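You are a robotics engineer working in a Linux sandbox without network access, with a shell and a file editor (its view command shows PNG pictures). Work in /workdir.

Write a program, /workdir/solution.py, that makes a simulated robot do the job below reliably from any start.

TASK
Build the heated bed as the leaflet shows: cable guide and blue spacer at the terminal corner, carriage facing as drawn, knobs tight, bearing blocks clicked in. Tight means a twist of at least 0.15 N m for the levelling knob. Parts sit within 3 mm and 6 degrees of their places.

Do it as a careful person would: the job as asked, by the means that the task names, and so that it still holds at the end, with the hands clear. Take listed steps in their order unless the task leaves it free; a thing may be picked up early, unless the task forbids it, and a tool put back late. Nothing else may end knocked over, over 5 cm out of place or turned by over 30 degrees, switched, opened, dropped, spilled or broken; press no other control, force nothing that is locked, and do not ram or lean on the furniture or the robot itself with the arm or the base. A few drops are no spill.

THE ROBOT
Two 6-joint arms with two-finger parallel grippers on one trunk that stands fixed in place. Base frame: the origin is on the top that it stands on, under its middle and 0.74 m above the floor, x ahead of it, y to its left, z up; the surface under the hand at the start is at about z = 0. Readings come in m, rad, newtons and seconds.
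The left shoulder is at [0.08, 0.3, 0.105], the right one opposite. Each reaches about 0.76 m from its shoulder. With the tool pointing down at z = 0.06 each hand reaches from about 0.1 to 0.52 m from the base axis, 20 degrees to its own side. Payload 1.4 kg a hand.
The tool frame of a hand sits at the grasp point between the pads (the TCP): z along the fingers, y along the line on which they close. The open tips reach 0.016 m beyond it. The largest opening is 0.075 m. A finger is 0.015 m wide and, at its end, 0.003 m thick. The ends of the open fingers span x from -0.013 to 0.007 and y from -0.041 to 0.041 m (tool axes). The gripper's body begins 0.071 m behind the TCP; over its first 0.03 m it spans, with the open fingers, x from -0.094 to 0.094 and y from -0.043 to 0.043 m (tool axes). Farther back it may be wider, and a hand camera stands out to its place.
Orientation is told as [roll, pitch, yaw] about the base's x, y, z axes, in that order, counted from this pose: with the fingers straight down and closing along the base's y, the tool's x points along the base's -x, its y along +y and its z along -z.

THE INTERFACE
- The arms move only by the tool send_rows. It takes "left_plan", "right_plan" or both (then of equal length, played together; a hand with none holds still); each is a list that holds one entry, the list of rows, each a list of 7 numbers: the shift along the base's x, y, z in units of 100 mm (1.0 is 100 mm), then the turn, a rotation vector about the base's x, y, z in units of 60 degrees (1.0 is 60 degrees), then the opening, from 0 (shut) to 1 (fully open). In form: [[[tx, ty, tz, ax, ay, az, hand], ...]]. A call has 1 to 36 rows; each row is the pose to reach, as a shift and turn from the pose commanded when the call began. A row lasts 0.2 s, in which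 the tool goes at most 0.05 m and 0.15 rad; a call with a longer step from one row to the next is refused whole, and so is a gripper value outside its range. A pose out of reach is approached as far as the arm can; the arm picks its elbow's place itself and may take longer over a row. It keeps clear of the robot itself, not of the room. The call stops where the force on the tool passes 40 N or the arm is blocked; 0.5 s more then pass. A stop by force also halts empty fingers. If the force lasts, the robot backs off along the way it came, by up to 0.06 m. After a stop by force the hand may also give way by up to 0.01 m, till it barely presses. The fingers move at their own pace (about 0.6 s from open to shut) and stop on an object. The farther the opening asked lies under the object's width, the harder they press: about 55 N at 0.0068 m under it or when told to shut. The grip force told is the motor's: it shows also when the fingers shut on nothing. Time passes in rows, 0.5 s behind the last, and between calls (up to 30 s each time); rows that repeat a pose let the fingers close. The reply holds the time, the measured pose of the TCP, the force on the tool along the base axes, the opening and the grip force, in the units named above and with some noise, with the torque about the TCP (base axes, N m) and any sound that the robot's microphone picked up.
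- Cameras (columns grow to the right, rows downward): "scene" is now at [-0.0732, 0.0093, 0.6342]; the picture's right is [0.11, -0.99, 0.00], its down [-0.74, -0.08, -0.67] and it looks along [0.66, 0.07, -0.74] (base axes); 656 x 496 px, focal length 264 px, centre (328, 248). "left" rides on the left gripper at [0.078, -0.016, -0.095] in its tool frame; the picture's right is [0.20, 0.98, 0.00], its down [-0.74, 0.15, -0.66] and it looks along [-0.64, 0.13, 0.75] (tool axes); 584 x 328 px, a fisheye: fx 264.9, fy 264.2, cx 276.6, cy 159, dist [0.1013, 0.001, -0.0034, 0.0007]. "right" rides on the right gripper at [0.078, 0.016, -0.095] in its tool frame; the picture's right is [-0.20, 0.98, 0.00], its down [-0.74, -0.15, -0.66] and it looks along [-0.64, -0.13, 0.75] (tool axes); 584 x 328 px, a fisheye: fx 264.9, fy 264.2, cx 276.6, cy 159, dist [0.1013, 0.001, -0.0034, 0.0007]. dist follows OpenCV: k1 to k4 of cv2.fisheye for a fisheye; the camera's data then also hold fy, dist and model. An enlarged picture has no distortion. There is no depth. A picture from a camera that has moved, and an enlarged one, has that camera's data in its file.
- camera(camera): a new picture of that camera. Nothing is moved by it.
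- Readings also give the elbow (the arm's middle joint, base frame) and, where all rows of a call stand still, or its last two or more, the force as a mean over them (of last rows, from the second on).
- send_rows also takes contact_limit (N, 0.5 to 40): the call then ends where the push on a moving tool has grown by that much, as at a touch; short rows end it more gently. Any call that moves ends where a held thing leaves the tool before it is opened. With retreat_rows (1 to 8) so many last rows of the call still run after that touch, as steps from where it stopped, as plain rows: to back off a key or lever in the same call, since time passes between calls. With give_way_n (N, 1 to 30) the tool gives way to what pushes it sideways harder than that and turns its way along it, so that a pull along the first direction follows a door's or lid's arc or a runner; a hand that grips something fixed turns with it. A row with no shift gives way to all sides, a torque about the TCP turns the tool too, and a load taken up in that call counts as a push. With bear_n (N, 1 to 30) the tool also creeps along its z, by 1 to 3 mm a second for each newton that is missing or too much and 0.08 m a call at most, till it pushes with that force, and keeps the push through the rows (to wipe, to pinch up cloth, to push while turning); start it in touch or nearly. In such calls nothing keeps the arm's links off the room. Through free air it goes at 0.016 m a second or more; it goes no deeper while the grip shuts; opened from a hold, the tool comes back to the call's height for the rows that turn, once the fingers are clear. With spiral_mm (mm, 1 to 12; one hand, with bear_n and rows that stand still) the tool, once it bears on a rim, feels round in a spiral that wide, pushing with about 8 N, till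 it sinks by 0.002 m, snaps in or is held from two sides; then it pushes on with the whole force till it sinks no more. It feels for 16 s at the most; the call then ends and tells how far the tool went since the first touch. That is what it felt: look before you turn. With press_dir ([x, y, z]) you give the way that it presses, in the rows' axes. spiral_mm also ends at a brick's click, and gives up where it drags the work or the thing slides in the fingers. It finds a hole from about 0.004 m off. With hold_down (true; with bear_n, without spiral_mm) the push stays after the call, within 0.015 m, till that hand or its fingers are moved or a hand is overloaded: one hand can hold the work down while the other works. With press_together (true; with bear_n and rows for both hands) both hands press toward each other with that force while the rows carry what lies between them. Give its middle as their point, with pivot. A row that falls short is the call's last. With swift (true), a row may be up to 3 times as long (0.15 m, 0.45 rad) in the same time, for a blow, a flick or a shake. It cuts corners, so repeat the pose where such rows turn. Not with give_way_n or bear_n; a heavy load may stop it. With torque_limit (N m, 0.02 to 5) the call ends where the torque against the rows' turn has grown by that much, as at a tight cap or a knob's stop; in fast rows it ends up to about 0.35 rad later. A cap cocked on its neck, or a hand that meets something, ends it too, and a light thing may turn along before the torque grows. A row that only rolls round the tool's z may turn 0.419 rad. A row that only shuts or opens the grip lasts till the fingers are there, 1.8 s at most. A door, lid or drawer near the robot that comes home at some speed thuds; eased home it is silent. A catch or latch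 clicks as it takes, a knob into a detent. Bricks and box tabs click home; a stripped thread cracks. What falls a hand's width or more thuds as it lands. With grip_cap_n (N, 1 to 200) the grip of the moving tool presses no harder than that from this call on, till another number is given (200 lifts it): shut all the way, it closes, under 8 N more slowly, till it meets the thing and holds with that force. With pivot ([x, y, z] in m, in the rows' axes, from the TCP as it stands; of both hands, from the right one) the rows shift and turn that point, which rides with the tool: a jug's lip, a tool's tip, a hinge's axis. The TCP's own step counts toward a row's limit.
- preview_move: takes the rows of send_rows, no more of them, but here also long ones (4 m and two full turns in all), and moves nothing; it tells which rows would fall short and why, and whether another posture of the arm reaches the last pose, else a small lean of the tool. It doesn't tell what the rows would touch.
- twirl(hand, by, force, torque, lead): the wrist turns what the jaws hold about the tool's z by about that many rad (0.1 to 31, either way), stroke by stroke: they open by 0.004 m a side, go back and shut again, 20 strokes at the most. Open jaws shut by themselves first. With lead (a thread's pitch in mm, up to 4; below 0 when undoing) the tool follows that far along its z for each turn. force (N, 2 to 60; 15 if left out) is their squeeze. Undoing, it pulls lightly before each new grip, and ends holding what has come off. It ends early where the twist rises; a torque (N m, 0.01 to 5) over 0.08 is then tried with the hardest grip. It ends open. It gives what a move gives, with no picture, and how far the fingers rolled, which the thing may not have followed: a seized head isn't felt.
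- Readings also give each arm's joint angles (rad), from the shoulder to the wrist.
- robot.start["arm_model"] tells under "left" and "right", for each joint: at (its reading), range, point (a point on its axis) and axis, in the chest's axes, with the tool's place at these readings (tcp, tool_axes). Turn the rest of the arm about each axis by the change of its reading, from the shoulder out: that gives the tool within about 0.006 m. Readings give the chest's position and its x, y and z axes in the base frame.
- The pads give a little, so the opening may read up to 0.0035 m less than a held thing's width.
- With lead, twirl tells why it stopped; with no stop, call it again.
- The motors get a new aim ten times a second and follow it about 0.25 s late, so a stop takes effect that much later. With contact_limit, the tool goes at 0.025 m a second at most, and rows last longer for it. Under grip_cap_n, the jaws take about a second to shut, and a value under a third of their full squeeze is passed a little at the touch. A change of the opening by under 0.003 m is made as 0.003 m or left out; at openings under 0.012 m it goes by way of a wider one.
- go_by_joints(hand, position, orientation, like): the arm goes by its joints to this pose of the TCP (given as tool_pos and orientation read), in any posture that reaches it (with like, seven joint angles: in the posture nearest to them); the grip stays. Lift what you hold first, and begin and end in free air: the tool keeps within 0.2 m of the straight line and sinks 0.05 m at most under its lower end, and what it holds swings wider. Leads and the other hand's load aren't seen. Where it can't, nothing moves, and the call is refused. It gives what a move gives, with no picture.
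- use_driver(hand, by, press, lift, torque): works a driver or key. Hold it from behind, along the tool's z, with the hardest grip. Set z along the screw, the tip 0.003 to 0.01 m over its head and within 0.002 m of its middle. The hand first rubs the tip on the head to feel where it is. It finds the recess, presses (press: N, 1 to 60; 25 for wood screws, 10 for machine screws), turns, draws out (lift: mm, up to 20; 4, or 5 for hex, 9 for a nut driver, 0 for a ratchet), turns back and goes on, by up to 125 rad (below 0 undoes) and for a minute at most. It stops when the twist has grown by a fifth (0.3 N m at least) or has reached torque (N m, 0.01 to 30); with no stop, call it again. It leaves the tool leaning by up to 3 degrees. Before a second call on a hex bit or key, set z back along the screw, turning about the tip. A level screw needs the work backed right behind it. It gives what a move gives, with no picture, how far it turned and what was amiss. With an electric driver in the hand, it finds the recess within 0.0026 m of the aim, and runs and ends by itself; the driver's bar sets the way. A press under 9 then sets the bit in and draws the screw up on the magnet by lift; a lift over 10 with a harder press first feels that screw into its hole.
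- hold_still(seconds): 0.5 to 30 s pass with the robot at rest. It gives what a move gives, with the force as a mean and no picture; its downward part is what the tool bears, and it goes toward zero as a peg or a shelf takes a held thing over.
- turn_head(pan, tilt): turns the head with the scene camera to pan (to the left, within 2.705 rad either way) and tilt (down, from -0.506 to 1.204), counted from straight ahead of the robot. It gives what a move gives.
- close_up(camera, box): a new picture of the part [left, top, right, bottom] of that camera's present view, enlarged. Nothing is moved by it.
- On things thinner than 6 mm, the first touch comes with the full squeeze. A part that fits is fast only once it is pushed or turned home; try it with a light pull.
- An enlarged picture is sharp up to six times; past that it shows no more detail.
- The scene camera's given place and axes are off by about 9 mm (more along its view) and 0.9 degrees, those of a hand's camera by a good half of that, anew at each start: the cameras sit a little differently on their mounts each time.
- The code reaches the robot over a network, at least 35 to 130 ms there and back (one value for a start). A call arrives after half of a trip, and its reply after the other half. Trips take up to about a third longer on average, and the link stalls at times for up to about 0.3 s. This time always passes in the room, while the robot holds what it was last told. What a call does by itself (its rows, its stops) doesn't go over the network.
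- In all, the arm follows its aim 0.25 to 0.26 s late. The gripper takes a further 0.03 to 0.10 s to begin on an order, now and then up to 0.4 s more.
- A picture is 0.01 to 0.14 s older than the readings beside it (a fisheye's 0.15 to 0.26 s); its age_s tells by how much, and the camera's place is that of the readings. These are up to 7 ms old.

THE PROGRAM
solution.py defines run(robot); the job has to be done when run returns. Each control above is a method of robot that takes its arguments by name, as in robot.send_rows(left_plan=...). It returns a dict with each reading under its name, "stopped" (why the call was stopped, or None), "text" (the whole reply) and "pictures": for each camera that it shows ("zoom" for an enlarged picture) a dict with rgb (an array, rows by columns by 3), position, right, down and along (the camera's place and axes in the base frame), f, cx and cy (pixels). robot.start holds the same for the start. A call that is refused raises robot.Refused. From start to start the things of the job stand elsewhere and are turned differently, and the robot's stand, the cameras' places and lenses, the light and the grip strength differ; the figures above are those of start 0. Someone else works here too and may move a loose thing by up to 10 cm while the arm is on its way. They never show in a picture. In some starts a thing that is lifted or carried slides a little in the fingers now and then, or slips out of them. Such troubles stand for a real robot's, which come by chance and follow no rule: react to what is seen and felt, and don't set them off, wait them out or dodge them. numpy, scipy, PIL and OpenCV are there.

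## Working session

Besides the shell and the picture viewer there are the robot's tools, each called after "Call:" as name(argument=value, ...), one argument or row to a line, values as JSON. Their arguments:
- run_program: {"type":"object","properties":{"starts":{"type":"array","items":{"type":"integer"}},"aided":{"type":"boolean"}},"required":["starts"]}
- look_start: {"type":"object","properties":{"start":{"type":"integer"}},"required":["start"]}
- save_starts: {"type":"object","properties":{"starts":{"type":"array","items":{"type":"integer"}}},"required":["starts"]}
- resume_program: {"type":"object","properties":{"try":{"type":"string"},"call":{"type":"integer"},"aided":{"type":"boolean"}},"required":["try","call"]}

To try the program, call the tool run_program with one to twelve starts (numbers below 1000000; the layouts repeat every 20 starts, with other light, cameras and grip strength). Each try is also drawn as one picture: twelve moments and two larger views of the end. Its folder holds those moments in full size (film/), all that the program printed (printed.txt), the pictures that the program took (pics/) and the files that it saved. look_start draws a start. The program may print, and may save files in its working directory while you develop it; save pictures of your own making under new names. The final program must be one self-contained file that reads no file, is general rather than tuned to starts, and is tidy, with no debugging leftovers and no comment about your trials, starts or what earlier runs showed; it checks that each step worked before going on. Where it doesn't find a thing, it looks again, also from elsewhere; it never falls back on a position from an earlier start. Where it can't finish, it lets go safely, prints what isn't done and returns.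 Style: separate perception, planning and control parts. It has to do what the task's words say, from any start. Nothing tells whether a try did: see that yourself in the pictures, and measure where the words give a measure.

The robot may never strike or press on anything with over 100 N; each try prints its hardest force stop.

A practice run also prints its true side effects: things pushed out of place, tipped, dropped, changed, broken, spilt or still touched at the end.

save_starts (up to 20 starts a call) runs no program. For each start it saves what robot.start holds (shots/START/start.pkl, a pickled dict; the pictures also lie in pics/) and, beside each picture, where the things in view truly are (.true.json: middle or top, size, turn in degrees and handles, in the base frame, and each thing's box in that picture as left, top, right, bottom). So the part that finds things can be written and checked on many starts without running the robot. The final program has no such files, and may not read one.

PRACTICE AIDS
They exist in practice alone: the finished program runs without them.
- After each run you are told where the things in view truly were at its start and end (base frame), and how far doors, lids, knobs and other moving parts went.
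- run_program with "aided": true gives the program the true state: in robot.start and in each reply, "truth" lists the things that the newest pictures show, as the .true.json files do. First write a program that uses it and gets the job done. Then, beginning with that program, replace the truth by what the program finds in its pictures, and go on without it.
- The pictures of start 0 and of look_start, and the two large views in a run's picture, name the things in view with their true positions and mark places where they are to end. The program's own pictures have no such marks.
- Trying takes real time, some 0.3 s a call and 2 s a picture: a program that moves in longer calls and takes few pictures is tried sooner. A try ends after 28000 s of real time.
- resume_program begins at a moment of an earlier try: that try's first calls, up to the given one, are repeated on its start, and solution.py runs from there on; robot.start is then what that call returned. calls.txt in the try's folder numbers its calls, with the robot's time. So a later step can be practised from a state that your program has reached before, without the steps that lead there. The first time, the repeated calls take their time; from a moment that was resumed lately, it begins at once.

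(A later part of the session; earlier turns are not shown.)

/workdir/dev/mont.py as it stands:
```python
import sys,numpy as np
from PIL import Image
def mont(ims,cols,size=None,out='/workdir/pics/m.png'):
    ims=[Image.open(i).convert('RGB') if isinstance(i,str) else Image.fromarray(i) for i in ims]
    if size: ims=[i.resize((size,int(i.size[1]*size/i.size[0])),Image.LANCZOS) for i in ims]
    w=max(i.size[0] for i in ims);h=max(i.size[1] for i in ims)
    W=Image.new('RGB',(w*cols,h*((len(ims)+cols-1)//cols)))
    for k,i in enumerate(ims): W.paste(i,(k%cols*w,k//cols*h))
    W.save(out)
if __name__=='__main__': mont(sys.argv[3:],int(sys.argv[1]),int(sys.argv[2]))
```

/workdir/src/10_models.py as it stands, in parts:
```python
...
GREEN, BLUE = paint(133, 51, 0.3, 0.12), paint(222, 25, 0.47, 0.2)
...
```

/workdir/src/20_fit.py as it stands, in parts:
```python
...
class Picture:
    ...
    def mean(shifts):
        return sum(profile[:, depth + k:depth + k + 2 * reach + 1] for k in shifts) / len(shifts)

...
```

```bash
cd /workdir && sed -n 320,610p src/70_job.py
```

```text
        hand.grip(0, grip_cap_n=grip.squeeze)
        narrowest = min([*grip.widths.values(), *grip.spare.values()]) * MM
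        if not narrowest - 5 * MM < hand.width < grip_width(shape, leg.take.hold) + 3 * MM:
            raise Trouble(f"the fingers did not close on the {shape.name}")
        in_tool = invert(hand.tool) @ fit.pose
        in_tool[1, 3] -= apply(in_tool, np.array(grip.point) * MM)[1]
        hand.load = Load(leg.part, in_tool, hand.width, leg)

    def see_load(self, hand, pictures):
        """Measures how the part lies in the fingers, in which it may have slid."""
        shape, guess = hand.load.part.shape, hand.tool @ hand.load.in_tool
        fit = self.fit(hand, shape, guess, pictures, leeway(1, 0.7, 0.7, 4), (12, 6, 4, 3))
        if fit.support < 0.7:
            slid = self.best_fit(hand, shape, [guess, raised(guess, -4 * MM)], pictures, leeway(3, 3, 5, 5), WIDE_REACH)
            fit = slid if slid.support > fit.support + 0.1 else fit
        if fit.support < 0.4:
            raise Trouble(f"the {shape.name} is not seen in the fingers")
        log("  in tool", pstr(hand.load.in_tool), "->", pstr(invert(hand.tool) @ fit.pose), motion_vector(invert(guess) @ fit.pose) / np.repeat([MM, DEG], 3))  #dbg
        hand.load = hand.load._replace(in_tool=invert(hand.tool) @ fit.pose)

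    def let_go(self, hand, height):
        hand.relax()
        hand.grip(grip_width(hand.load.part.shape, hand.load.leg.take.hold) + LEAVING_GAP)
        hand.load = None
        hand.rise(height)

    def put_down(self, hand, stance):
        """Stands the held part on the table."""
        part, self.stance = hand.load.part, stance
        self.hover(hand, stance.place @ invert(hand.load.in_tool), 12 * MM)
        with suppress(Trouble):
            self.see_load(hand, [hand.picture(surroundings(part.shape, hand.tool @ hand.load.in_tool, 5 * MM))])
        hand.lower(raised(stance.place @ invert(hand.load.in_tool), -3 * MM), 3 * MM, 4.0)
        part.pose = levelled(hand.tool @ hand.load.in_tool)
        self.bench.loose.append(part)
        self.let_go(hand, part.shape.height + 5 * MM)

    # Mounting

    def sight(self, hand, slot, twin):
        """Measures the held part and the bed; returns the tool's pose for the part seated as its twin."""
        held = apply(hand.tool @ hand.load.in_tool, slot.shape.hull.corners)
        seat = apply(self.bench.bed, slot.seat[:3, 3])
        wide = hand.picture()
        if slot.shape is CARRIAGE:
            close = hand.picture(around(seat + 0.02 * UP, 0.06))
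            self.see_load(hand, [wide, close])
        else:
            close = hand.picture(np.vstack([held, around(seat, 0.025)]))
            self.see_load(hand, [close])
        return self.see_bed(hand, wide, close) @ twin @ invert(hand.load.in_tool)

    def engage(self, hand, slot, twin):
        """Lowers the held part till it has entered its slot; returns the tool's pose for the part seated."""
        goal = self.bench.bed @ twin @ invert(hand.load.in_tool)
        for _ in range(2):
            self.hover(hand, goal, slot.entry + ENTRY_GAP)
            goal = self.sight(hand, slot, twin)
            if ground_gap(goal, hand.tool) < 15 * MM:
                break
        for aside in ENTRY_PROBES:
            hand.go(raised(goal, slot.entry + 4 * MM), hold=1)
            goal = self.sight(hand, slot, twin)
            points = apply(hand.load.in_tool, STUDS if slot.shape is CARRIAGE else np.zeros(3))
            aim = pose(apply(pose(yaw=tool_yaw(goal)), np.r_[aside, 0] * MM)) @ goal
            hand.centre(raised(aim, slot.entry + 2.5 * MM), 0.45 * MM, 6, points, 1.5 * MM)
            log("  centred", ((apply(aim, points) - apply(hand.tool, points)) / MM).ravel())  #dbg
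            if hand.lower(raised(aim, slot.entry - (2.6 if slot.shape is BLOCK else 3.2) * MM), 2 * MM):
                return goal
            log("  STALL", ((apply(aim, points) - apply(hand.tool, points)) / MM).ravel())  #dbg
            hand.rise(ENTRY_GAP)
        raise Trouble(f"the {slot.name} does not go on")

    def push_home(self, hand, slot, twin, goal):
        """Takes a part that has entered its slot down to its seat and lets go."""
        if slot.shape is BLOCK:
            slot.pressed_home = hand.press(goal, CLICK_PUSH)
            log("  pressed", slot.pressed_home, difference(goal, hand.tool) / np.repeat([MM, DEG], 3))  #dbg
            if not slot.pressed_home and hand.tool[2, 3] - self.sight(hand, slot, twin)[2, 3] > slot.entry - MM:
                raise Trouble(f"the {slot.name} does not go into its pocket")
        else:
            hand.lower(raised(goal, KNOB_TRAVEL if slot.shape is KNOB else -MM), 6 * MM, play=MM)
            log("  down", difference(goal, hand.tool) / np.repeat([MM, DEG], 3))  #dbg
        self.bench.mounted.add(slot)
        self.let_go(hand, slot.entry + 10 * MM)

    def see_seat(self, hand, slot):
        """The poses of a slot's seat and of its part as the hand sees them; the latter is None if it isn't there."""
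        shape, wide = slot.shape, hand.picture()
        close = hand.picture(surroundings(shape, self.bench.bed @ slot.seat, 15 * MM))
        bed = self.see_bed(hand, wide, close)
        seat, pictures = bed @ slot.seat, [wide, close] if shape is CARRIAGE else [close]
        blockers = placed(BED.studs + BED.raised[1:], bed) + self.bench.mounted_solids(bed, slot)
        likely = [pose(KNOB_TRAVEL / 2 * UP, turn * DEG) for turn in (0, 10, 20)] if shape is KNOB else [np.eye(4)]
        fit = self.best_fit(hand, shape, seat @ likely, pictures, leeway(1, 2, 1, 8), WIDE_REACH[1:], blockers)
        if fit.support < 0.6:
            turns = {GUIDE: (0, -25, 25), KNOB: (0, 15)}.get(shape, [0])
            others = [pose(share * slot.entry * UP, turn * DEG) for share in (0.1, 0.55, 1) for turn in turns]
            other = self.best_fit(hand, shape, seat @ others, pictures, leeway(3, 4, 3, 12), WIDE_REACH, blockers)
            fit = other if other.support > fit.support + 0.1 else fit
        log("  seat", slot.name, motion_vector(invert(seat) @ fit.pose) / np.repeat([MM, DEG], 3), fit.support)  #dbg
        return seat, fit.pose if fit.support > 0.45 else None

    def check_seat(self, hand, slot):
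        fault = seat_fault(slot, *self.see_seat(hand, slot))
        if fault:
            raise Trouble(f"the {slot.name} {fault}")

    def mend(self, slot):
        """Looks again at a slot that should be filled and sets its part right; returns False if it is empty."""
        self.stance = stance = self.planner.visit(slot)
        hand, twin = self.hand_of(stance.hold.arm), invert(self.bench.bed) @ stance.place
        hand.opening = grip_width(slot.shape, stance.hold) + LEAVING_GAP + 2 * MM
        self.hover(hand, stance.tool, slot.entry + 1.5 * ENTRY_GAP)
        seat, place = self.see_seat(hand, slot)
        if place is None or not seat_fault(slot, seat, place):
            return place is not None
        turn = invert(slot.seat) @ twin
        self.grasp(hand, Leg(Part(slot.shape, place), stance._replace(place=place @ turn), stance, slot))
        goal, height = seat @ turn @ invert(hand.load.in_tool), place[2, 3] - seat[2, 3]
        if height < slot.entry - 2 * MM and ground_gap(place, seat) < 4 * MM:
            hand.centre(goal, 0.6 * MM, 5, apply(hand.load.in_tool, slot.shape.hull.corners))
        else:
            self.bench.mounted.remove(slot)
            hand.rise(slot.entry + ENTRY_GAP - height)
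            goal = self.engage(hand, slot, twin)
        self.push_home(hand, slot, twin, goal)
        self.check_seat(hand, slot)
        return True

    def fill(self, slot):
        """Fetches a part and mounts it, by way of other spots on the table if need be."""
        if slot in self.bench.mounted:
            if self.mend(slot):
                return
            self.bench.mounted.remove(slot)
        for _ in range(4):
            self.search()
            if not self.bench.parts(slot.shape):
                raise Trouble(f"no {slot.shape.name} is to be seen")
            hand, leg = self.approach(slot)
            self.grasp(hand, leg)
            self.bench.loose.remove(leg.part)
            hand.rise(18 * MM)
            checkpoint(self, "held " + slot.name)  #dbg
            if leg.slot:
                self.stance, twin = leg.leave, invert(self.bench.bed) @ leg.leave.place
                self.push_home(hand, slot, twin, self.engage(hand, slot, twin))
                return self.check_seat(hand, slot)
            self.put_down(hand, leg.leave)
        raise Trouble(f"no hand gets the {slot.name} to its place")

    # Screwing

    def see_knob(self, hand, place):
        """The middle of the underside of a knob that sits on its stud near this place."""
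        guesses = [pose(place, turn * DEG) for turn in (0, 10, 20)]
        close = hand.picture(surroundings(KNOB, guesses[0], 11 * MM))
        fit = self.best_fit(hand, KNOB, guesses, [close], leeway(3, 2, 0.5, 12), WIDE_REACH)
        if fit.support < 0.5:
            raise Trouble("the knob is not seen on its stud")
        return fit.pose[:3, 3]

    def stroke(self, hand, tools, drift):
        """Grips a knob and turns it through the tool poses, ending shifted by drift; returns whether it got tight."""
        hand.grip(0, grip_cap_n=200)
        tools = tools.copy()
        tools[:, :3, 3] += np.linspace(hand.tool[:3, 3] - tools[0, :3, 3], drift, len(tools))
        postures, twists = hand.arm.postures(tools), []
        if hand.follow(postures[2::2], pace=2, swift=True, torque_limit=SEATING_TWIST):
            for posture in postures[np.argmin(abs(postures[:, 5] - hand.joints[5])) + 1:]:
                hand.send(hand.line(hand.aim, posture + hand.sag, 1.0))
                twists.append(hand.twist)
                if hand.twist > 2 * FIRM_TWIST or len(twists) > 2 and min(twists[-3:]) > FIRM_TWIST:
                    hand.relax()
                    return True
        return False

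    def tighten(self, slot):
        """Screws a knob down, stroke by stroke, till it is tight on the carriage."""
        place = apply(self.bench.bed, slot.seat[:3, 3]) + KNOB_TRAVEL / 2 * UP
        sweep = self.planner.sweep(slot, place)
        hand = self.hand_of(sweep.hold.arm)
        log("sweep", hand.side, len(sweep.tools), sweep.hold.tilt / DEG, sweep.merit)  #dbg
        self.stance = Stance(sweep.merit, sweep.hold, pose(place), pose(place) @ sweep.tools[0])
        hand.opening = SWEEP_OPENING
        self.hover(hand, self.stance.tool, 20 * MM)
        place = home = self.see_knob(hand, place)
        hand.centre(pose(place) @ sweep.tools[0], 2 * MM, 3)
        advance = THREAD_PITCH * len(sweep.tools) * SWEEP_STEP / (2 * np.pi)
        for _ in range(int(2.5 * KNOB_TRAVEL / advance)):
            tools = pose(place) @ sweep.tools
            hand.centre(tools[0], 2 * MM, 6, slack=2 * MM)
            log("stroke", _, place / MM, difference(tools[0], hand.tool) / np.repeat([MM, DEG], 3), truth_knob())  #dbg
            tight = self.stroke(hand, tools, np.r_[(home - place)[:2], -advance])
            hand.grip(SWEEP_OPENING)
            if tight:
                hand.rise(25 * MM)
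                seat, knob = self.see_seat(hand, slot)
                if knob is None or knob[2, 3] - seat[2, 3] > 0.55 * KNOB_TRAVEL:
                    raise Trouble(f"the {slot.name} has stuck before it is down")
                return
            back = hand.arm.postures(tools[::3])
            reached = np.argmin(abs(back[:, 5] - hand.joints[5]))
            hand.move(back[max(reached - 1, 0)::-1], hold=1, pace=3, swift=True)
            place = self.see_knob(hand, place)
        raise Trouble(f"the {slot.name} does not get tight")

    # The whole

    def install(self, slot):
        self.fill(slot)
        if slot.shape is KNOB:
            self.tighten(slot)

    def recover(self):
        """Empties the hands, lifts them and looks at what lies before them."""
        for hand in [hand for hand in self.hands if not hand.parked]:
            hand.relax()
            slot = hand.load and hand.load.leg.slot
            if slot in self.bench.mounted or not hand.holds():
                if slot:
                    self.bench.mounted.add(slot)
                hand.grip(max(hand.width + LEAVING_GAP, hand.opening))
                hand.load = None
            if hand.tips[2] < SAFE_HEIGHT:
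                hand.rise(SAFE_HEIGHT - hand.tips[2])
            if hand.load:
                self.put_down(hand, self.planner.spot_for(hand.load.part, hand.load.leg.take))
            if self.bench.bed is not None:
                self.see_parts(hand, hand.picture())

    def persist(self, action, *arguments, attempts=ATTEMPTS):
        """Tries an action several times, with a recovery after each trouble; returns whether it worked."""
        for attempt in range(attempts):
            try:
                self.stance = None
                if self.upset:
                    self.recover()
                    self.upset = False
                if attempt % 4 == 3:
                    self.survey(self.find_bed())
                action(*arguments)
                return True
            except (Trouble, self.robot.Refused, ValueError) as trouble:
                print(f"trouble: {trouble}")
                log("TROUBLE", action.__name__, trouble, "" if isinstance(trouble, Trouble) else traceback.format_exc())  #dbg
                checkpoint(self, "trouble %d" % _N[1])  #dbg
                self.upset = True
                self.planner.failed += [self.stance] * bool(self.stance)
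        return False

    def build(self):
        """Goes through the leaflet's steps; returns the names of the parts that are not built in."""
        steps = self.bench.steps
        undone = [slot for step in steps for slot in step]
        if getattr(self, "resumed", 0): undone = [slot for slot in undone if slot.name not in _DONE]  #dbg
        if getattr(self, "resumed", 0) or self.persist(self.prepare, attempts=3):  #dbg
        #fin if self.persist(self.prepare, attempts=3):
            checkpoint(self, "prepared")  #dbg
            for step in steps:
                for slot in sorted(step, key=lambda slot: -(self.bench.bed @ slot.seat)[1, 3]):
                    if slot not in undone: continue  #dbg
                    if not self.persist(self.install, slot):
                        return [slot.name for slot in undone]
                    undone.remove(slot)
                    _DONE.append(slot.name)  #dbg
                    checkpoint(self, slot.name)  #dbg
                if step[0].shape is SHORT_SPACER:
                    # The fingers have just worked beside the guide, which turns freely on its stud.
                    self.persist(self.mend, steps[0][0], attempts=3)
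        return [slot.name for slot in undone]

    def leave(self):
        """Parks both hands; what one can't put away is set down right below it."""
        if self.persist(self.clear_way, attempts=3):
            return
        for hand in self.hands:
            with suppress(Trouble):
                if hand.load:
                    hand.lower(raised(hand.tool, -hand.tips[2]), 5 * MM)
                    self.let_go(hand, SAFE_HEIGHT)


def run(robot):
    job = Job(robot)
    undone = job.build()
    job.leave()
    print("not done: " + ", ".join(undone) if undone else "the heated bed is built")
```

```bash
cd /workdir && cat dev/lib.py dev/dbg.py dev/x16.py dev/build.py dev/sum.sh
```

```text
import sys,glob,pickle,json,time
sys.path.insert(0,'/workdir/dev')
from mont import mont
for _f in sorted(glob.glob('/workdir/src/*.py')): exec(compile(open(_f).read(),_f,'exec'))
np.set_printoptions(precision=2,suppress=True,linewidth=170)
def startof(s): return pickle.load(open(f'/workdir/shots/{s}/start.pkl','rb'))
def truthof(s): return json.load(open(f'/workdir/shots/{s}/pics/000_scene.true.json'))['things']
def readtool(rd,h): return pose(rd[h+'_tool_pos'],rotation=Rotation.from_euler('xyz',rd[h+'_orientation']).as_matrix()@FINGERS_DOWN)
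def armof(st,h): return Arm(st['arm_model'][h],np.array(st['chest position']),invert(readtool(st,h))@camera_pose(st['pictures'][h]))
def overlay(pic,T,outline,blockers=(),reach=3,im=None):
    im=pic.rgb.clip(0,255).astype('u1').copy() if im is None else im
    m=match_edges(pic,T,outline,list(blockers),reach)
    for r in m:
        u=pic.pixels(apply(T,r[:3]));e=abs((u-r[3:5])@r[5:7])
        cv2.circle(im,tuple(u.round().astype(int)),1,(0,255,0) if r[7]>0 and e<1.2 else (255,0,255),-1)
    return im

SHAPES={s.name:s for s in (BED,CARRIAGE)+SMALL_SHAPES}
def pstr(T): return "[%.1f %.1f %.1f | %.1f %.1f]" % (*(T[:3, 3] / MM), yaw_of(T) / DEG, lean_of(T) / DEG)
def fits_of(run,shape=None,tags=None):
    """recorded fits of a run, ready to be replayed"""
    from PIL import Image
    d=glob.glob('/workdir/runs/%s*'%run)[0];index=[(j,json.load(open(j))) for j in sorted(glob.glob(d+'/pics/*zoom.json'))]
    keys=np.array([[m['f'],m['cx'],m['cy'],*m['position']] for j,m in index]);f=open(d+'/fits.pkl','rb')
    while True:
        try: r=pickle.load(f)
        except EOFError: return
        if shape and r['shape']!=shape or tags and r['tag'] not in tags: continue
        ks=[np.argmin(abs(keys-p).sum(1)) for p in r['pics']]
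        r['pictures']=[Picture(dict(index[k][1],rgb=np.array(Image.open(index[k][0][:-4]+'png').convert('RGB'))),r['gains']) for k in ks]
        r['blockers']=[Solid(c) for c in r['blockers']];r['shape']=SHAPES[r['shape']]
        yield r
def refit(r,**kw):
    r=dict(r,**kw);return fit_pose(r['pictures'],r['guess'],r['shape'].outline,r['blockers'],r['leeway'],r['reaches'])


import pickle, time, traceback
from PIL import Image
np.set_printoptions(precision=2, suppress=True, linewidth=200)
_LOG = open("log.txt", "a")
_T0 = time.time()
_N = [0, 0]
LAST = [None]


def log(*a):
    print(*[("%.2f" % x if isinstance(x, (float, np.floating)) else x) for x in a], file=_LOG, flush=True)


def pstr(T):
    return "[%.1f %.1f %.1f | %.1f %.1f]" % (*(T[:3, 3] / MM), yaw_of(T) / DEG, lean_of(T) / DEG)


def trace(hand, aims, options):
    r = hand.reply
    T = hand.tool
    log("   .%d t%.1f %s n%d lag%s at%s y%.1f F%s w%.1f/%.0f" % (_N[1], r["time"], hand.side[0], len(aims), ((hand.aim - hand.motors) / DEG).round(1), (T[:3, 3] / MM).round(1), tool_yaw(T) / DEG, hand.force, hand.width / MM, r[hand.side + "_finger_force"]), "Tz%.2f" % r[hand.side + "_ft_torque"][2],
        options or "", (r["stopped"] or "")[:90], [l for l in r["text"].splitlines() if not re.match(r"time|left_|right_|chest|head|stops so|stopped|\w+ joints allow", l)] or "")


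def shot(name, pic, *fits):
    im = pic.rgb.clip(0, 255).astype("u1").copy()
    for T, outline, blockers in fits:
        for r in match_edges(pic, T, outline, list(blockers), 3):
            u = pic.pixels(apply(T, r[:3]))
            cv2.circle(im, tuple(int(v) for v in u.round()), 1, (0, 255, 0) if r[7] > 0 and abs((u - r[3:5]) @ r[5:7]) < 1.2 else (255, 0, 255), -1)
    _N[0] += 1
    Image.fromarray(im).save("d%03d_%s.jpg" % (_N[0], name.replace(" ", "_")), quality=90)
    return "d%03d" % _N[0]


class Counted:
    def __init__(s, robot):
        s._r = robot
        s.start = robot.start
        s.Refused = robot.Refused

    def __getattr__(s, k):
        f = getattr(s._r, k)

        def g(**kw):
            r = f(**kw)
            _N[1] += 1
            LAST[0] = r
            return r
        return g


_SHAPES = {s.name: s for s in (BED, CARRIAGE) + SMALL_SHAPES}
_SAVED = []
_DONE = []


def _pack(x, job):
    if isinstance(x, Shape):
        return ("@shape", x.name)
    if isinstance(x, Arm):
        return ("@arm", [h.arm for h in job.hands].index(x))
    if isinstance(x, Part):
        return ("@part", x.shape.name, x.pose)
    if isinstance(x, Slot):
        return ("@slot", x.name)
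    if isinstance(x, tuple) and hasattr(x, "_fields"):
        return ("@nt", type(x).__name__, [_pack(v, job) for v in x])
    return x


def _unpack(x, job):
    if isinstance(x, tuple) and x and isinstance(x[0], str):
        if x[0] == "@shape":
            return _SHAPES[x[1]]
        if x[0] == "@arm":
            return job.hands[x[1]].arm
        if x[0] == "@part":
            return Part(_SHAPES[x[1]], x[2])
        if x[0] == "@slot":
            return slot_named(job, x[1])
        if x[0] == "@nt":
            return globals()[x[1]](*[_unpack(v, job) for v in x[2]])
    return x


def slot_named(job, name):
    return next(s for step in job.bench.steps for s in step if s.name == name)


def checkpoint(job, name):
    """state as plain data, for resume_program"""
    d = dict(calls=_N[1], time=max(h.reply.get("time", 0) for h in job.hands), bed=job.bench.bed, leaflet=job.bench.leaflet, head=(job.head.error, job.head.gains),
             loose=[(p.shape.name, p.pose) for p in job.bench.loose], mounted=[s.name for s in job.bench.mounted], done=list(_DONE), upset=job.upset, pressed=[s.name for s in job.bench.mounted if s.pressed_home],
             hands=[dict(errors=h.arm.errors, aim=h.aim, sag=h.sag, joints=h.joints, opening=h.opening, parked=h.parked, width=h.width, load=_pack(h.load, job)) for h in job.hands])
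    if not _SAVED:
        _SAVED.append(1)
        pickle.dump(job.robot.start, open("ck_start.pkl", "wb"))
    pickle.dump(d, open("ck_%s.pkl" % name.replace(" ", "_"), "wb"))
    log("CHECKPOINT", name, "calls", _N[1], "time", d["time"], "real %.0f" % (time.time() - _T0))


def restore(robot, start, d):
    reply = robot.start
    robot.start = start
    _N[1] = d["calls"]
    job = Job(robot)
    job.bench.bed, job.bench.leaflet = d["bed"], d["leaflet"]
    job.head.error, job.head.gains = d["head"]
    job.bench.loose += [Part(_SHAPES[n], p) for n, p in d["loose"]]
    job.bench.mounted |= {slot_named(job, n) for n in d["mounted"]}
    _DONE.extend(d.get("done", d["mounted"]))
    for n in d.get("pressed", []):
        slot_named(job, n).pressed_home = True
    job.resumed, job.upset = 1, d.get("upset", False)
    reply = robot.hold_still(seconds=0.5)
    for h, e in zip(job.hands, d["hands"]):
        h.arm.set_errors(e["errors"])
        h.opening, h.parked, h.load, h.joints = e["opening"], e["parked"], _unpack(e.get("load"), job), e["joints"]
        h.note(reply)
        h.aim, h.sag = e["aim"], e["sag"]
    return job


def begin(robot):
    robot = Counted(robot)
    if CK:
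        return restore(robot, *CK)
    return Job(robot)


def truth_knob():
    return [(x["name"][:3], x["centre"], x["yaw"], x["tilt"]) for x in (LAST[0].get("truth") or []) if ("knob" in x["name"] or "heated" in x["name"]) and x["centre"][2] > 0.01]


_FITS = open("fits.pkl", "ab")


def keepfit(tag, hand, shape, guess, pictures, blockers, leeway, reaches):
    pickle.dump(dict(tag=tag, shape=shape.name, guess=guess, camera=hand.camera, tool=hand.tool, gains=hand.gains, leeway=leeway, reaches=reaches,
                     blockers=[b.corners.astype("f4") for b in blockers], pics=[(p.f, *(p.middle + 0.5), *p.read_pose[:3, 3]) for p in pictures]), _FITS)
    _FITS.flush()


def verdict(job):
    """errors of the finished bed from the truth, in aided runs"""
    job.head.turn(0, 1.0)
    T = job.robot.camera(camera="scene").get("truth") or []
    pickle.dump(T, open("truth_end.pkl", "wb"))


def run(robot):
    job = begin(robot)
    try:
        undone = job.build()
        job.leave()
        print("undone", undone)
        checkpoint(job, "end")
        verdict(job)
    except Exception:
        log(traceback.format_exc())
        print("failed")
"""build.py [extra.py ...] [ck.pkl]: dev build (with debug, optionally with an embedded checkpoint); build.py final: stripped"""
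import sys,glob,re,os,pickle,zlib,base64
import numpy as np
os.chdir('/workdir')
files=sorted(glob.glob('src/*.py'))
if sys.argv[1:]==['final']:
    s=''.join(open(f).read() for f in files)
    s=''.join(l for l in s.splitlines(True) if '#dbg' not in l).replace('#fin ','')
else:
    s=''.join(open(f).read() for f in files+['dev/dbg.py']+[a for a in sys.argv[1:] if a.endswith('.py')])
    ck=[a for a in sys.argv[1:] if a.endswith('.pkl')]
    if ck:
        d=pickle.load(open(ck[0],'rb')); st=pickle.load(open(os.path.dirname(ck[0])+'/ck_start.pkl','rb'))
        st.pop('truth',None)
        for k,p in st['pictures'].items():
            r=np.zeros_like(p['rgb']); 
            if k!='scene': r[:120,150:420]=p['rgb'][:120,150:420]
            p['rgb']=r
        blob=base64.b64encode(zlib.compress(pickle.dumps((st,d)))).decode()
        s+='\nimport base64, zlib\nCK = pickle.loads(zlib.decompress(base64.b64decode("%s")))\n'%blob
        print('resume at call',d['calls'],'of',os.path.dirname(ck[0]))
    else: s+='\nCK = None\n'
compile(s,'solution.py','exec');open('solution.py','w').write(s);print(len(s.splitlines()),'lines')
#!/bin/bash
# sum.sh run : short summary of each try
for d in runs/$1*; do echo "$d: $(grep -c STALL $d/log.txt) stalls; $(grep -c relay $d/log.txt) relaylegs; $(grep CHECKPOINT $d/log.txt | tail -1)"; grep "TROUBLE" $d/log.txt | uniq -c | cut -c1-150; done
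```

```bash
cd /workdir && ls runs/043_start122* | head -30; ls runs/043_start122/pics | sed -n 1,80p | tr '\n' ' '; grep -v "^   \.\|misfits\|preview" runs/043_start122/log.txt | cut -c1-260 | sed -n 1,60p
```

```text
calls.txt
ck_end.pkl
ck_held_cable_guide.pkl
ck_prepared.pkl
ck_start.pkl
ck_trouble_113.pkl
ck_trouble_131.pkl
ck_trouble_148.pkl
ck_trouble_167.pkl
ck_trouble_185.pkl
ck_trouble_203.pkl
ck_trouble_222.pkl
ck_trouble_240.pkl
ck_trouble_294.pkl
ck_trouble_56.pkl
ck_trouble_74.pkl
ck_trouble_94.pkl
d001_scene.jpg
d002_tile.jpg
d003_tile.jpg
d004_tile.jpg
d005_tile.jpg
d006_tile.jpg
d007_heated_bed.jpg
d008_heated_bed.jpg
d009_heated_bed.jpg
d010_heated_bed.jpg
d011_heated_bed.jpg
d012_heated_bed.jpg
d013_heated_bed.jpg
000_left.json 000_left.png 000_right.json 000_right.png 000_scene.json 000_scene.png 005_scene.json 005_scene.png 006_zoom.json 006_zoom.png 007_zoom.json 007_zoom.png 008_zoom.json 008_zoom.png 009_zoom.json 009_zoom.png 010_zoom.json 010_zoom.png 011_zoom.json 011_zoom.png 014_zoom.json 014_zoom.png 015_zoom.json 015_zoom.png 017_zoom.json 017_zoom.png 018_zoom.json 018_zoom.png 021_zoom.json 021_zoom.png 022_zoom.json 022_zoom.png 024_zoom.json 024_zoom.png 025_zoom.json 025_zoom.png 028_zoom.json 028_zoom.png 030_zoom.json 030_zoom.png 031_zoom.json 031_zoom.png 035_zoom.json 035_zoom.png 036_zoom.json 036_zoom.png 038_zoom.json 038_zoom.png 041_zoom.json 041_zoom.png 042_zoom.json 042_zoom.png 044_zoom.json 044_zoom.png 045_zoom.json 045_zoom.png 048_zoom.json 048_zoom.png 049_zoom.json 049_zoom.png 051_zoom.json 051_zoom.png 052_zoom.json 052_zoom.png 054_zoom.json 054_zoom.png 056_zoom.json 056_zoom.png 058_zoom.json 058_zoom.png 065_zoom.json 065_zoom.png 066_zoom.json 066_zoom.png 070_zoom.json 070_zoom.png 071_zoom.json 071_zoom.png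 075_scene.json 075_scene.png bed d001 [286.4 198.2 11.4 | -98.9 0.5] 0.99
  tile d002 []
  tile d003 [('kn', '[367.0 -128.1 -0.0 | 0.0 0.0]'), ('kn', '[337.6 -65.7 -0.0 | 15.0 0.0]'), ('kn', '[265.6 26.0 0.0 | 0.0 0.0]'), ('be', '[537.7 -85.9 0.0 | 90.0 0.0]'), ('be', '[464.8 -115.0 0.0 | 90.0 0.0]'), ('be', '[358.3 16.4 0.0 | 45.0 0.0]'), ('ca', 
  tile d004 [('kn', '[367.0 -128.1 -0.0 | 0.0 0.0]'), ('kn', '[337.7 -65.7 -0.0 | 15.0 0.0]'), ('kn', '[287.2 -256.1 -0.0 | 15.0 0.0]'), ('kn', '[265.7 26.0 -0.0 | 0.0 0.0]'), ('be', '[537.4 -85.8 0.0 | 90.0 0.0]'), ('be', '[464.5 -114.9 0.0 | 90.0 0.0]'), ('b
  tile d005 [('kn', '[334.0 -65.5 -0.0 | 0.0 0.0]'), ('kn', '[287.1 -256.2 -0.0 | 15.0 0.0]'), ('kn', '[265.7 26.0 -0.0 | 0.0 0.0]'), ('ca', '[158.8 -1.9 -0.0 | 135.0 0.0]'), ('or', '[214.8 -62.5 0.0 | 0.0 0.0]'), ('or', '[196.1 -102.5 0.0 | 0.0 0.0]'), ('or',
  tile d006 [('kn', '[287.2 -256.0 -0.0 | 15.0 0.0]')]
leaflet [472.0 188.0 0.0 | 4.0 0.0] True
  fit heated bed ['d007'] [286.4 198.2 0.0 | -98.9 0.0] -> [299.7 198.3 -2.2 | -96.5 2.7] 0.97 537 [0.04 0.05 0.1 ]
  fit heated bed ['d008'] [286.4 198.2 0.0 | -98.9 0.0] -> [282.6 200.7 0.5 | -98.9 0.1] 0.98 715 [0.02 0.04 0.05]
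  fit heated bed ['d009'] [286.4 198.2 0.0 | -98.9 0.0] -> [285.8 200.8 0.9 | -99.1 0.6] 0.99 600 [0.08 0.04 0.09]
  fit heated bed ['d010'] [286.4 198.2 0.0 | -98.9 0.0] -> [288.1 197.6 0.0 | -98.6 0.5] 0.98 447 [0.11 0.05 0.06]
  fit heated bed ['d011'] [286.4 198.2 0.0 | -98.9 0.0] -> [286.3 198.4 -0.1 | -99.0 0.1] 0.97 570 [0.04 0.06 0.1 ]
  fit heated bed ['d012'] [286.4 198.2 0.0 | -98.9 0.0] -> [286.5 199.0 -0.1 | -98.7 0.1] 0.99 609 [0.1  0.04 0.07]
  fit heated bed ['d013'] [286.4 198.2 0.0 | -98.9 0.0] -> [295.2 193.3 -1.9 | -99.4 3.1] 0.97 387 [0.13 0.06 0.15]
  fit heated bed ['d014'] [286.4 198.2 0.0 | -98.9 0.0] -> [286.1 187.4 -4.0 | -98.1 1.2] 0.93 66 [0.68 0.57 0.44]
  fit heated bed ['d015'] [286.4 198.2 0.0 | -98.9 0.0] -> [284.9 193.2 -1.6 | -98.1 1.1] 1.00 350 [0.05 0.07 0.17]
  fit heated bed ['d016'] [286.4 198.2 0.0 | -98.9 0.0] -> [289.3 197.1 -6.4 | -100.1 2.0] 0.78 145 [0.36 0.21 0.41]
  fit heated bed ['d017'] [286.4 198.2 0.0 | -98.9 0.0] -> [284.6 198.8 1.4 | -99.0 0.6] 0.98 656 [0.06 0.04 0.05]
  fit heated bed ['d018'] [286.4 198.2 0.0 | -98.9 0.0] -> [289.2 195.2 0.1 | -99.0 0.4] 0.98 252 [0.18 0.06 0.14]
  fit heated bed ['d019'] [286.4 198.2 0.0 | -98.9 0.0] -> [285.4 198.4 1.5 | -98.6 0.1] 0.98 289 [0.15 0.07 0.11]
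  fit heated bed ['d020'] [286.4 198.2 0.0 | -98.9 0.0] -> [287.6 199.4 0.0 | -98.8 0.1] 1.00 479 [0.06 0.04 0.07]
CHECKPOINT prepared calls 50 time 60.60 real 130
leg cable guide left 90 8.00 [158.8 -1.9 -0.0 | 135.0 0.0]  [383.6 269.1 4.0 | -98.9 0.0] 0.75 0.20
  parts d021 [('kn', '[263.0 22.0 0.0 | 15.0 0.0]'), ('kn', '[288.4 -264.9 0.0 | 0.0 0.0]'), ('or', '[213.7 -65.5 0.0 | 0.0 0.0]'), ('or', '[158.9 -64.5 0.0 | 0.0 0.0]'), ('or', '[194.4 -109.6 0.0 | 0.0 0.0]')]
TROUBLE install the cable guide is not where it was 
CHECKPOINT trouble 56 calls 56 time 74.30 real 147
  parts d022 [('kn', '[264.8 23.2 0.0 | 0.0 0.0]'), ('kn', '[288.4 -266.6 0.0 | 0.0 0.0]'), ('or', '[213.7 -66.4 -0.0 | 0.0 0.0]'), ('or', '[158.4 -65.3 0.0 | 0.0 0.0]'), ('or', '[194.3 -109.8 0.0 | 0.0 0.0]'), ('bl', '[103.2 -109.2 0.0 | 0.0 0.0]')]
  tile d023 [('kn', '[337.8 -65.6 -0.0 | 15.0 0.0]'), ('kn', '[265.7 26.1 -0.0 | 0.0 0.0]'), ('be', '[538.4 -83.9 0.0 | 90.0 0.0]'), ('be', '[358.2 16.3 0.0 | 45.0 0.0]'), ('ca', '[158.8 -2.0 0.0 | 135.0 0.0]'), ('or', '[214.8 -62.0 0.0 | 0.0 0.0]'), ('or', '[
  tile d024 []
  tile d025 [('kn', '[366.9 -128.1 -0.0 | 0.0 0.0]'), ('kn', '[337.7 -65.8 -0.0 | 15.0 0.0]'), ('kn', '[287.1 -256.3 -0.0 | 15.0 0.0]'), ('kn', '[265.9 25.9 0.0 | 0.0 0.0]'), ('be', '[537.7 -85.9 0.0 | 90.0 0.0]'), ('be', '[464.8 -115.0 0.0 | 90.0 0.0]'), ('be
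  tile d026 [('kn', '[338.3 -65.8 -0.0 | 15.0 0.0]'), ('kn', '[287.2 -256.1 -0.0 | 15.0 0.0]'), ('kn', '[265.9 25.9 -0.0 | 0.0 0.0]'), ('be', '[354.5 16.1 0.0 | 60.0 0.0]'), ('ca', '[158.8 -2.0 -0.0 | 135.0 0.0]'), ('or', '[214.6 -62.5 0.0 | 0.0 0.0]'), ('or',
  tile d027 [('kn', '[287.3 -256.1 -0.0 | 0.0 0.0]')]
leg cable guide left 90 22.00 [158.8 -2.0 -0.0 | 135.0 0.0]  [383.6 269.1 4.0 | -98.9 0.0] 0.47 -0.14
  parts d028 [('kn', '[260.8 20.9 0.0 | 15.0 0.0]'), ('kn', '[288.0 -267.2 0.0 | 15.0 0.0]'), ('or', '[213.1 -66.0 0.0 | 0.0 0.0]'), ('or', '[158.0 -65.6 0.0 | 0.0 0.0]'), ('or', '[193.5 -111.1 -0.0 | 0.0 0.0]'), ('bl', '[101.2 -109.5 0.0 | 0.0 0.0]')]
TROUBLE install the cable guide is not where it was 
CHECKPOINT trouble 74 calls 74 time 92.90 real 176
  parts d029 [('kn', '[260.3 19.8 0.0 | 15.0 0.0]'), ('kn', '[287.9 -272.4 0.0 | 0.0 0.0]'), ('or', '[212.7 -67.8 0.0 | 0.0 0.0]'), ('or', '[155.6 -70.4 0.0 | 0.0 0.0]'), ('or', '[192.6 -115.1 0.0 | 0.0 0.0]'), ('bl', '[100.4 -112.7 0.0 | 0.0 0.0]')]
  tile d030 []
  tile d031 []
  tile d032 [('kn', '[367.0 -128.0 -0.0 | 0.0 0.0]'), ('kn', '[337.6 -65.8 -0.0 | 15.0 0.0]'), ('kn', '[265.6 26.0 -0.0 | 0.0 0.0]'), ('be', '[537.6 -85.8 0.0 | 90.0 0.0]'), ('be', '[464.7 -115.0 0.0 | 90.0 0.0]'), ('be', '[358.3 16.5 0.0 | 45.0 0.0]'), ('ca',
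  tile d033 [('kn', '[366.9 -128.1 -0.0 | 0.0 0.0]'), ('kn', '[337.7 -65.8 -0.0 | 15.0 0.0]'), ('kn', '[287.2 -256.1 -0.0 | 15.0 0.0]'), ('kn', '[265.8 26.0 -0.0 | 0.0 0.0]'), ('be', '[537.4 -85.9 0.0 | 90.0 0.0]'), ('be', '[464.5 -115.0 0.0 | 90.0 0.0]'), ('b
  tile d034 [('kn', '[334.0 -65.5 -0.0 | 0.0 0.0]'), ('kn', '[287.2 -256.1 -0.0 | 15.0 0.0]'), ('kn', '[265.7 26.0 -0.0 | 0.0 0.0]'), ('ca', '[158.8 -1.9 -0.0 | 135.0 0.0]'), ('or', '[214.7 -62.5 0.0 | 0.0 0.0]'), ('or', '[196.0 -102.5 0.0 | 0.0 0.0]'), ('or',
  tile d035 [('kn', '[287.1 -256.2 -0.0 | 15.0 0.0]')]
leg cable guide left 90 8.00 [158.8 -1.9 -0.0 | 135.0 0.0]  [383.6 269.1 4.0 | -98.9 0.0] -0.25 0.20
  parts d036 [('kn', '[262.2 21.2 0.0 | 15.0 0.0]'), ('kn', '[286.9 -264.7 0.0 | 15.0 0.0]'), ('or', '[212.8 -65.6 0.0 | 0.0 0.0]'), ('or', '[157.0 -67.5 0.0 | 0.0 0.0]'), ('or', '[193.6 -109.5 0.0 | 0.0 0.0]')]
TROUBLE install the cable guide is not where it was 
CHECKPOINT trouble 94 calls 94 time 111.60 real 204
  parts d037 [('kn', '[262.9 21.1 0.0 | 15.0 0.0]'), ('kn', '[287.2 -266.6 0.0 | 0.0 0.0]'), ('or', '[212.7 -66.2 0.0 | 0.0 0.0]'), ('or', '[157.5 -65.3 0.0 | 0.0 0.0]'), ('or', '[193.4 -109.5 0.0 | 0.0 0.0]'), ('bl', '[102.3 -109.6 0.0 | 0.0 0.0]')]
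bed d038 [286.5 198.2 -0.0 | -98.9 0.0] 0.99
  tile d039 []
  tile d040 [('kn', '[367.0 -128.1 -0.0 | 0.0 0.0]'), ('kn', '[337.7 -65.8 -0.0 | 15.0 0.0]'), ('kn', '[265.6 25.9 -0.0 | 0.0 0.0]'), ('be', '[537.7 -85.9 0.0 | 90.0 0.0]'), ('be', '[464.7 -115.0 0.0 | 90.0 0.0]'), ('be', '[358.3 16.4 0.0 | 45.0 0.0]'), ('ca',
  tile d041 [('kn', '[367.1 -128.0 -0.0 | 0.0 0.0]'), ('kn', '[337.6 -65.8 -0.0 | 15.0 0.0]'), ('kn', '[287.2 -256.1 -0.0 | 15.0 0.0]'), ('kn', '[265.8 26.0 -0.0 | 0.0 0.0]'), ('be', '[537.4 -85.8 0.0 | 90.0 0.0]'), ('be', '[464.5 -115.0 0.0 | 90.0 0.0]'), ('b
  tile d042 [('kn', '[334.0 -65.5 -0.0 | 0.0 0.0]'), ('kn', '[287.2 -256.1 0.0 | 15.0 0.0]'), ('kn', '[265.7 26.0 -0.0 | 0.0 0.0]'), ('ca', '[158.8 -1.9 -0.0 | 135.0 0.0]'), ('or', '[214.7 -62.5 0.0 | 0.0 0.0]'), ('or', '[196.0 -102.5 0.0 | 0.0 0.0]'), ('or', 
  tile d043 [('kn', '[287.1 -256.2 -0.0 | 15.0 0.0]')]
leg cable guide left 90 22.00 [158.8 -1.9 -0.0 | 135.0 0.0]  [383.6 269.1 4.0 | -98.9 0.0] -0.53 -0.14
  parts d044 [('kn', '[260.1 21.1 0.0 | 15.0 0.0]'), ('kn', '[286.8 -267.5 0.0 | 0.0 0.0]'), ('or', '[212.3 -66.8 0.0 | 0.0 0.0]'), ('or', '[156.0 -69.1 -0.0 | 0.0 0.0]'), ('or', '[192.8 -111.0 0.0 | 0.0 0.0]'), ('bl', '[100.5 -109.0 0.0 | 0.0 0.0]')]
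TROUBLE install the cable guide is not where it was 
CHECKPOINT trouble 113 calls 113 time 130.40 real 233
  parts d045 [('kn', '[260.6 18.9 0.0 | 15.0 0.0]'), ('kn', '[287.5 -272.0 0.0 | 15.0 0.0]'), ('or', '[212.3 -68.1 0.0 | 0.0 0.0]'), ('or', '[156.8 -67.2 0.0 | 0.0 0.0]'), ('or', '[192.2 -113.6 0.0 | 0.0 0.0]'), ('bl', '[100.6 -112.5 0.0 | 0.0 0.0]')]
  tile d046 []
```

```bash
cd /workdir && cat > dev/t21.py <<'E'
import sys; sys.path.insert(0,'/workdir/dev')
from lib import *
from PIL import Image
ims=[]
for f in ['runs/043_start122/d021_parts.jpg','runs/043_start122/d028_parts.jpg']+sorted(glob.glob('runs/043_start128/d*_parts.jpg'))[:2]:
    rgb=np.array(Image.open('/workdir/'+f if f[0]!='/' else f)).astype('f4')
    m=GREEN(rgb)
    ims.append(np.hstack([rgb.astype('u1'),np.repeat((m*255).astype('u1')[...,None],3,2)]))
    n,l,b,c=cv2.connectedComponentsWithStats((m>.5).astype('u1'))
    print(f,[(tuple(b[i]),rgb[l==i].mean(0)) for i in range(1,n) if b[i,4]>100])
Image.fromarray(np.vstack(ims)).resize((1300,int(1300*sum(i.shape[0] for i in ims)/ims[0].shape[1]))).save('/workdir/pics/m.png')
E
python3 dev/t21.py
```

```text
runs/043_start122/d021_parts.jpg [((np.int32(274), np.int32(229), np.int32(33), np.int32(33), np.int32(739)), array([14.72, 35.12, 16.18], dtype=float32)), ((np.int32(268), np.int32(272), np.int32(13), np.int32(21), np.int32(184)), array([18.96, 39.37, 20.9 ], dtype=float32)), ((np.int32(288), np.int32(278), np.int32(13), np.int32(18), np.int32(184)), array([23.05, 43.09, 23.24], dtype=float32)), ((np.int32(511), np.int32(511), np.int32(23), np.int32(34), np.int32(341)), array([17.22, 35.46, 13.53], dtype=float32))]
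runs/043_start122/d028_parts.jpg [((np.int32(275), np.int32(216), np.int32(36), np.int32(33), np.int32(768)), array([14.34, 35.87, 17.27], dtype=float32)), ((np.int32(271), np.int32(262), np.int32(13), np.int32(18), np.int32(154)), array([20.86, 41.76, 22.31], dtype=float32)), ((np.int32(291), np.int32(267), np.int32(13), np.int32(16), np.int32(161)), array([22.7 , 43.04, 23.54], dtype=float32)), ((np.int32(493), np.int32(452), np.int32(17), np.int32(28), np.int32(249)), array([15.66, 33.61, 11.83], dtype=float32))]
runs/043_start128/d027_parts.jpg [((np.int32(260), np.int32(226), np.int32(34), np.int32(31), np.int32(733)), array([16.99, 39.58, 20.44], dtype=float32)), ((np.int32(251), np.int32(266), np.int32(35), np.int32(29), np.int32(523)), array([25.61, 44.63, 26.85], dtype=float32))]
runs/043_start128/d028_parts.jpg [((np.int32(264), np.int32(214), np.int32(32), np.int32(30), np.int32(643)), array([15.63, 37.95, 19.26], dtype=float32)), ((np.int32(256), np.int32(254), np.int32(20), np.int32(22), np.int32(254)), array([23.46, 41.65, 25.26], dtype=float32)), ((np.int32(274), np.int32(262), np.int32(14), np.int32(19), np.int32(178)), array([25.07, 46.51, 27.79], dtype=float32))]
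```

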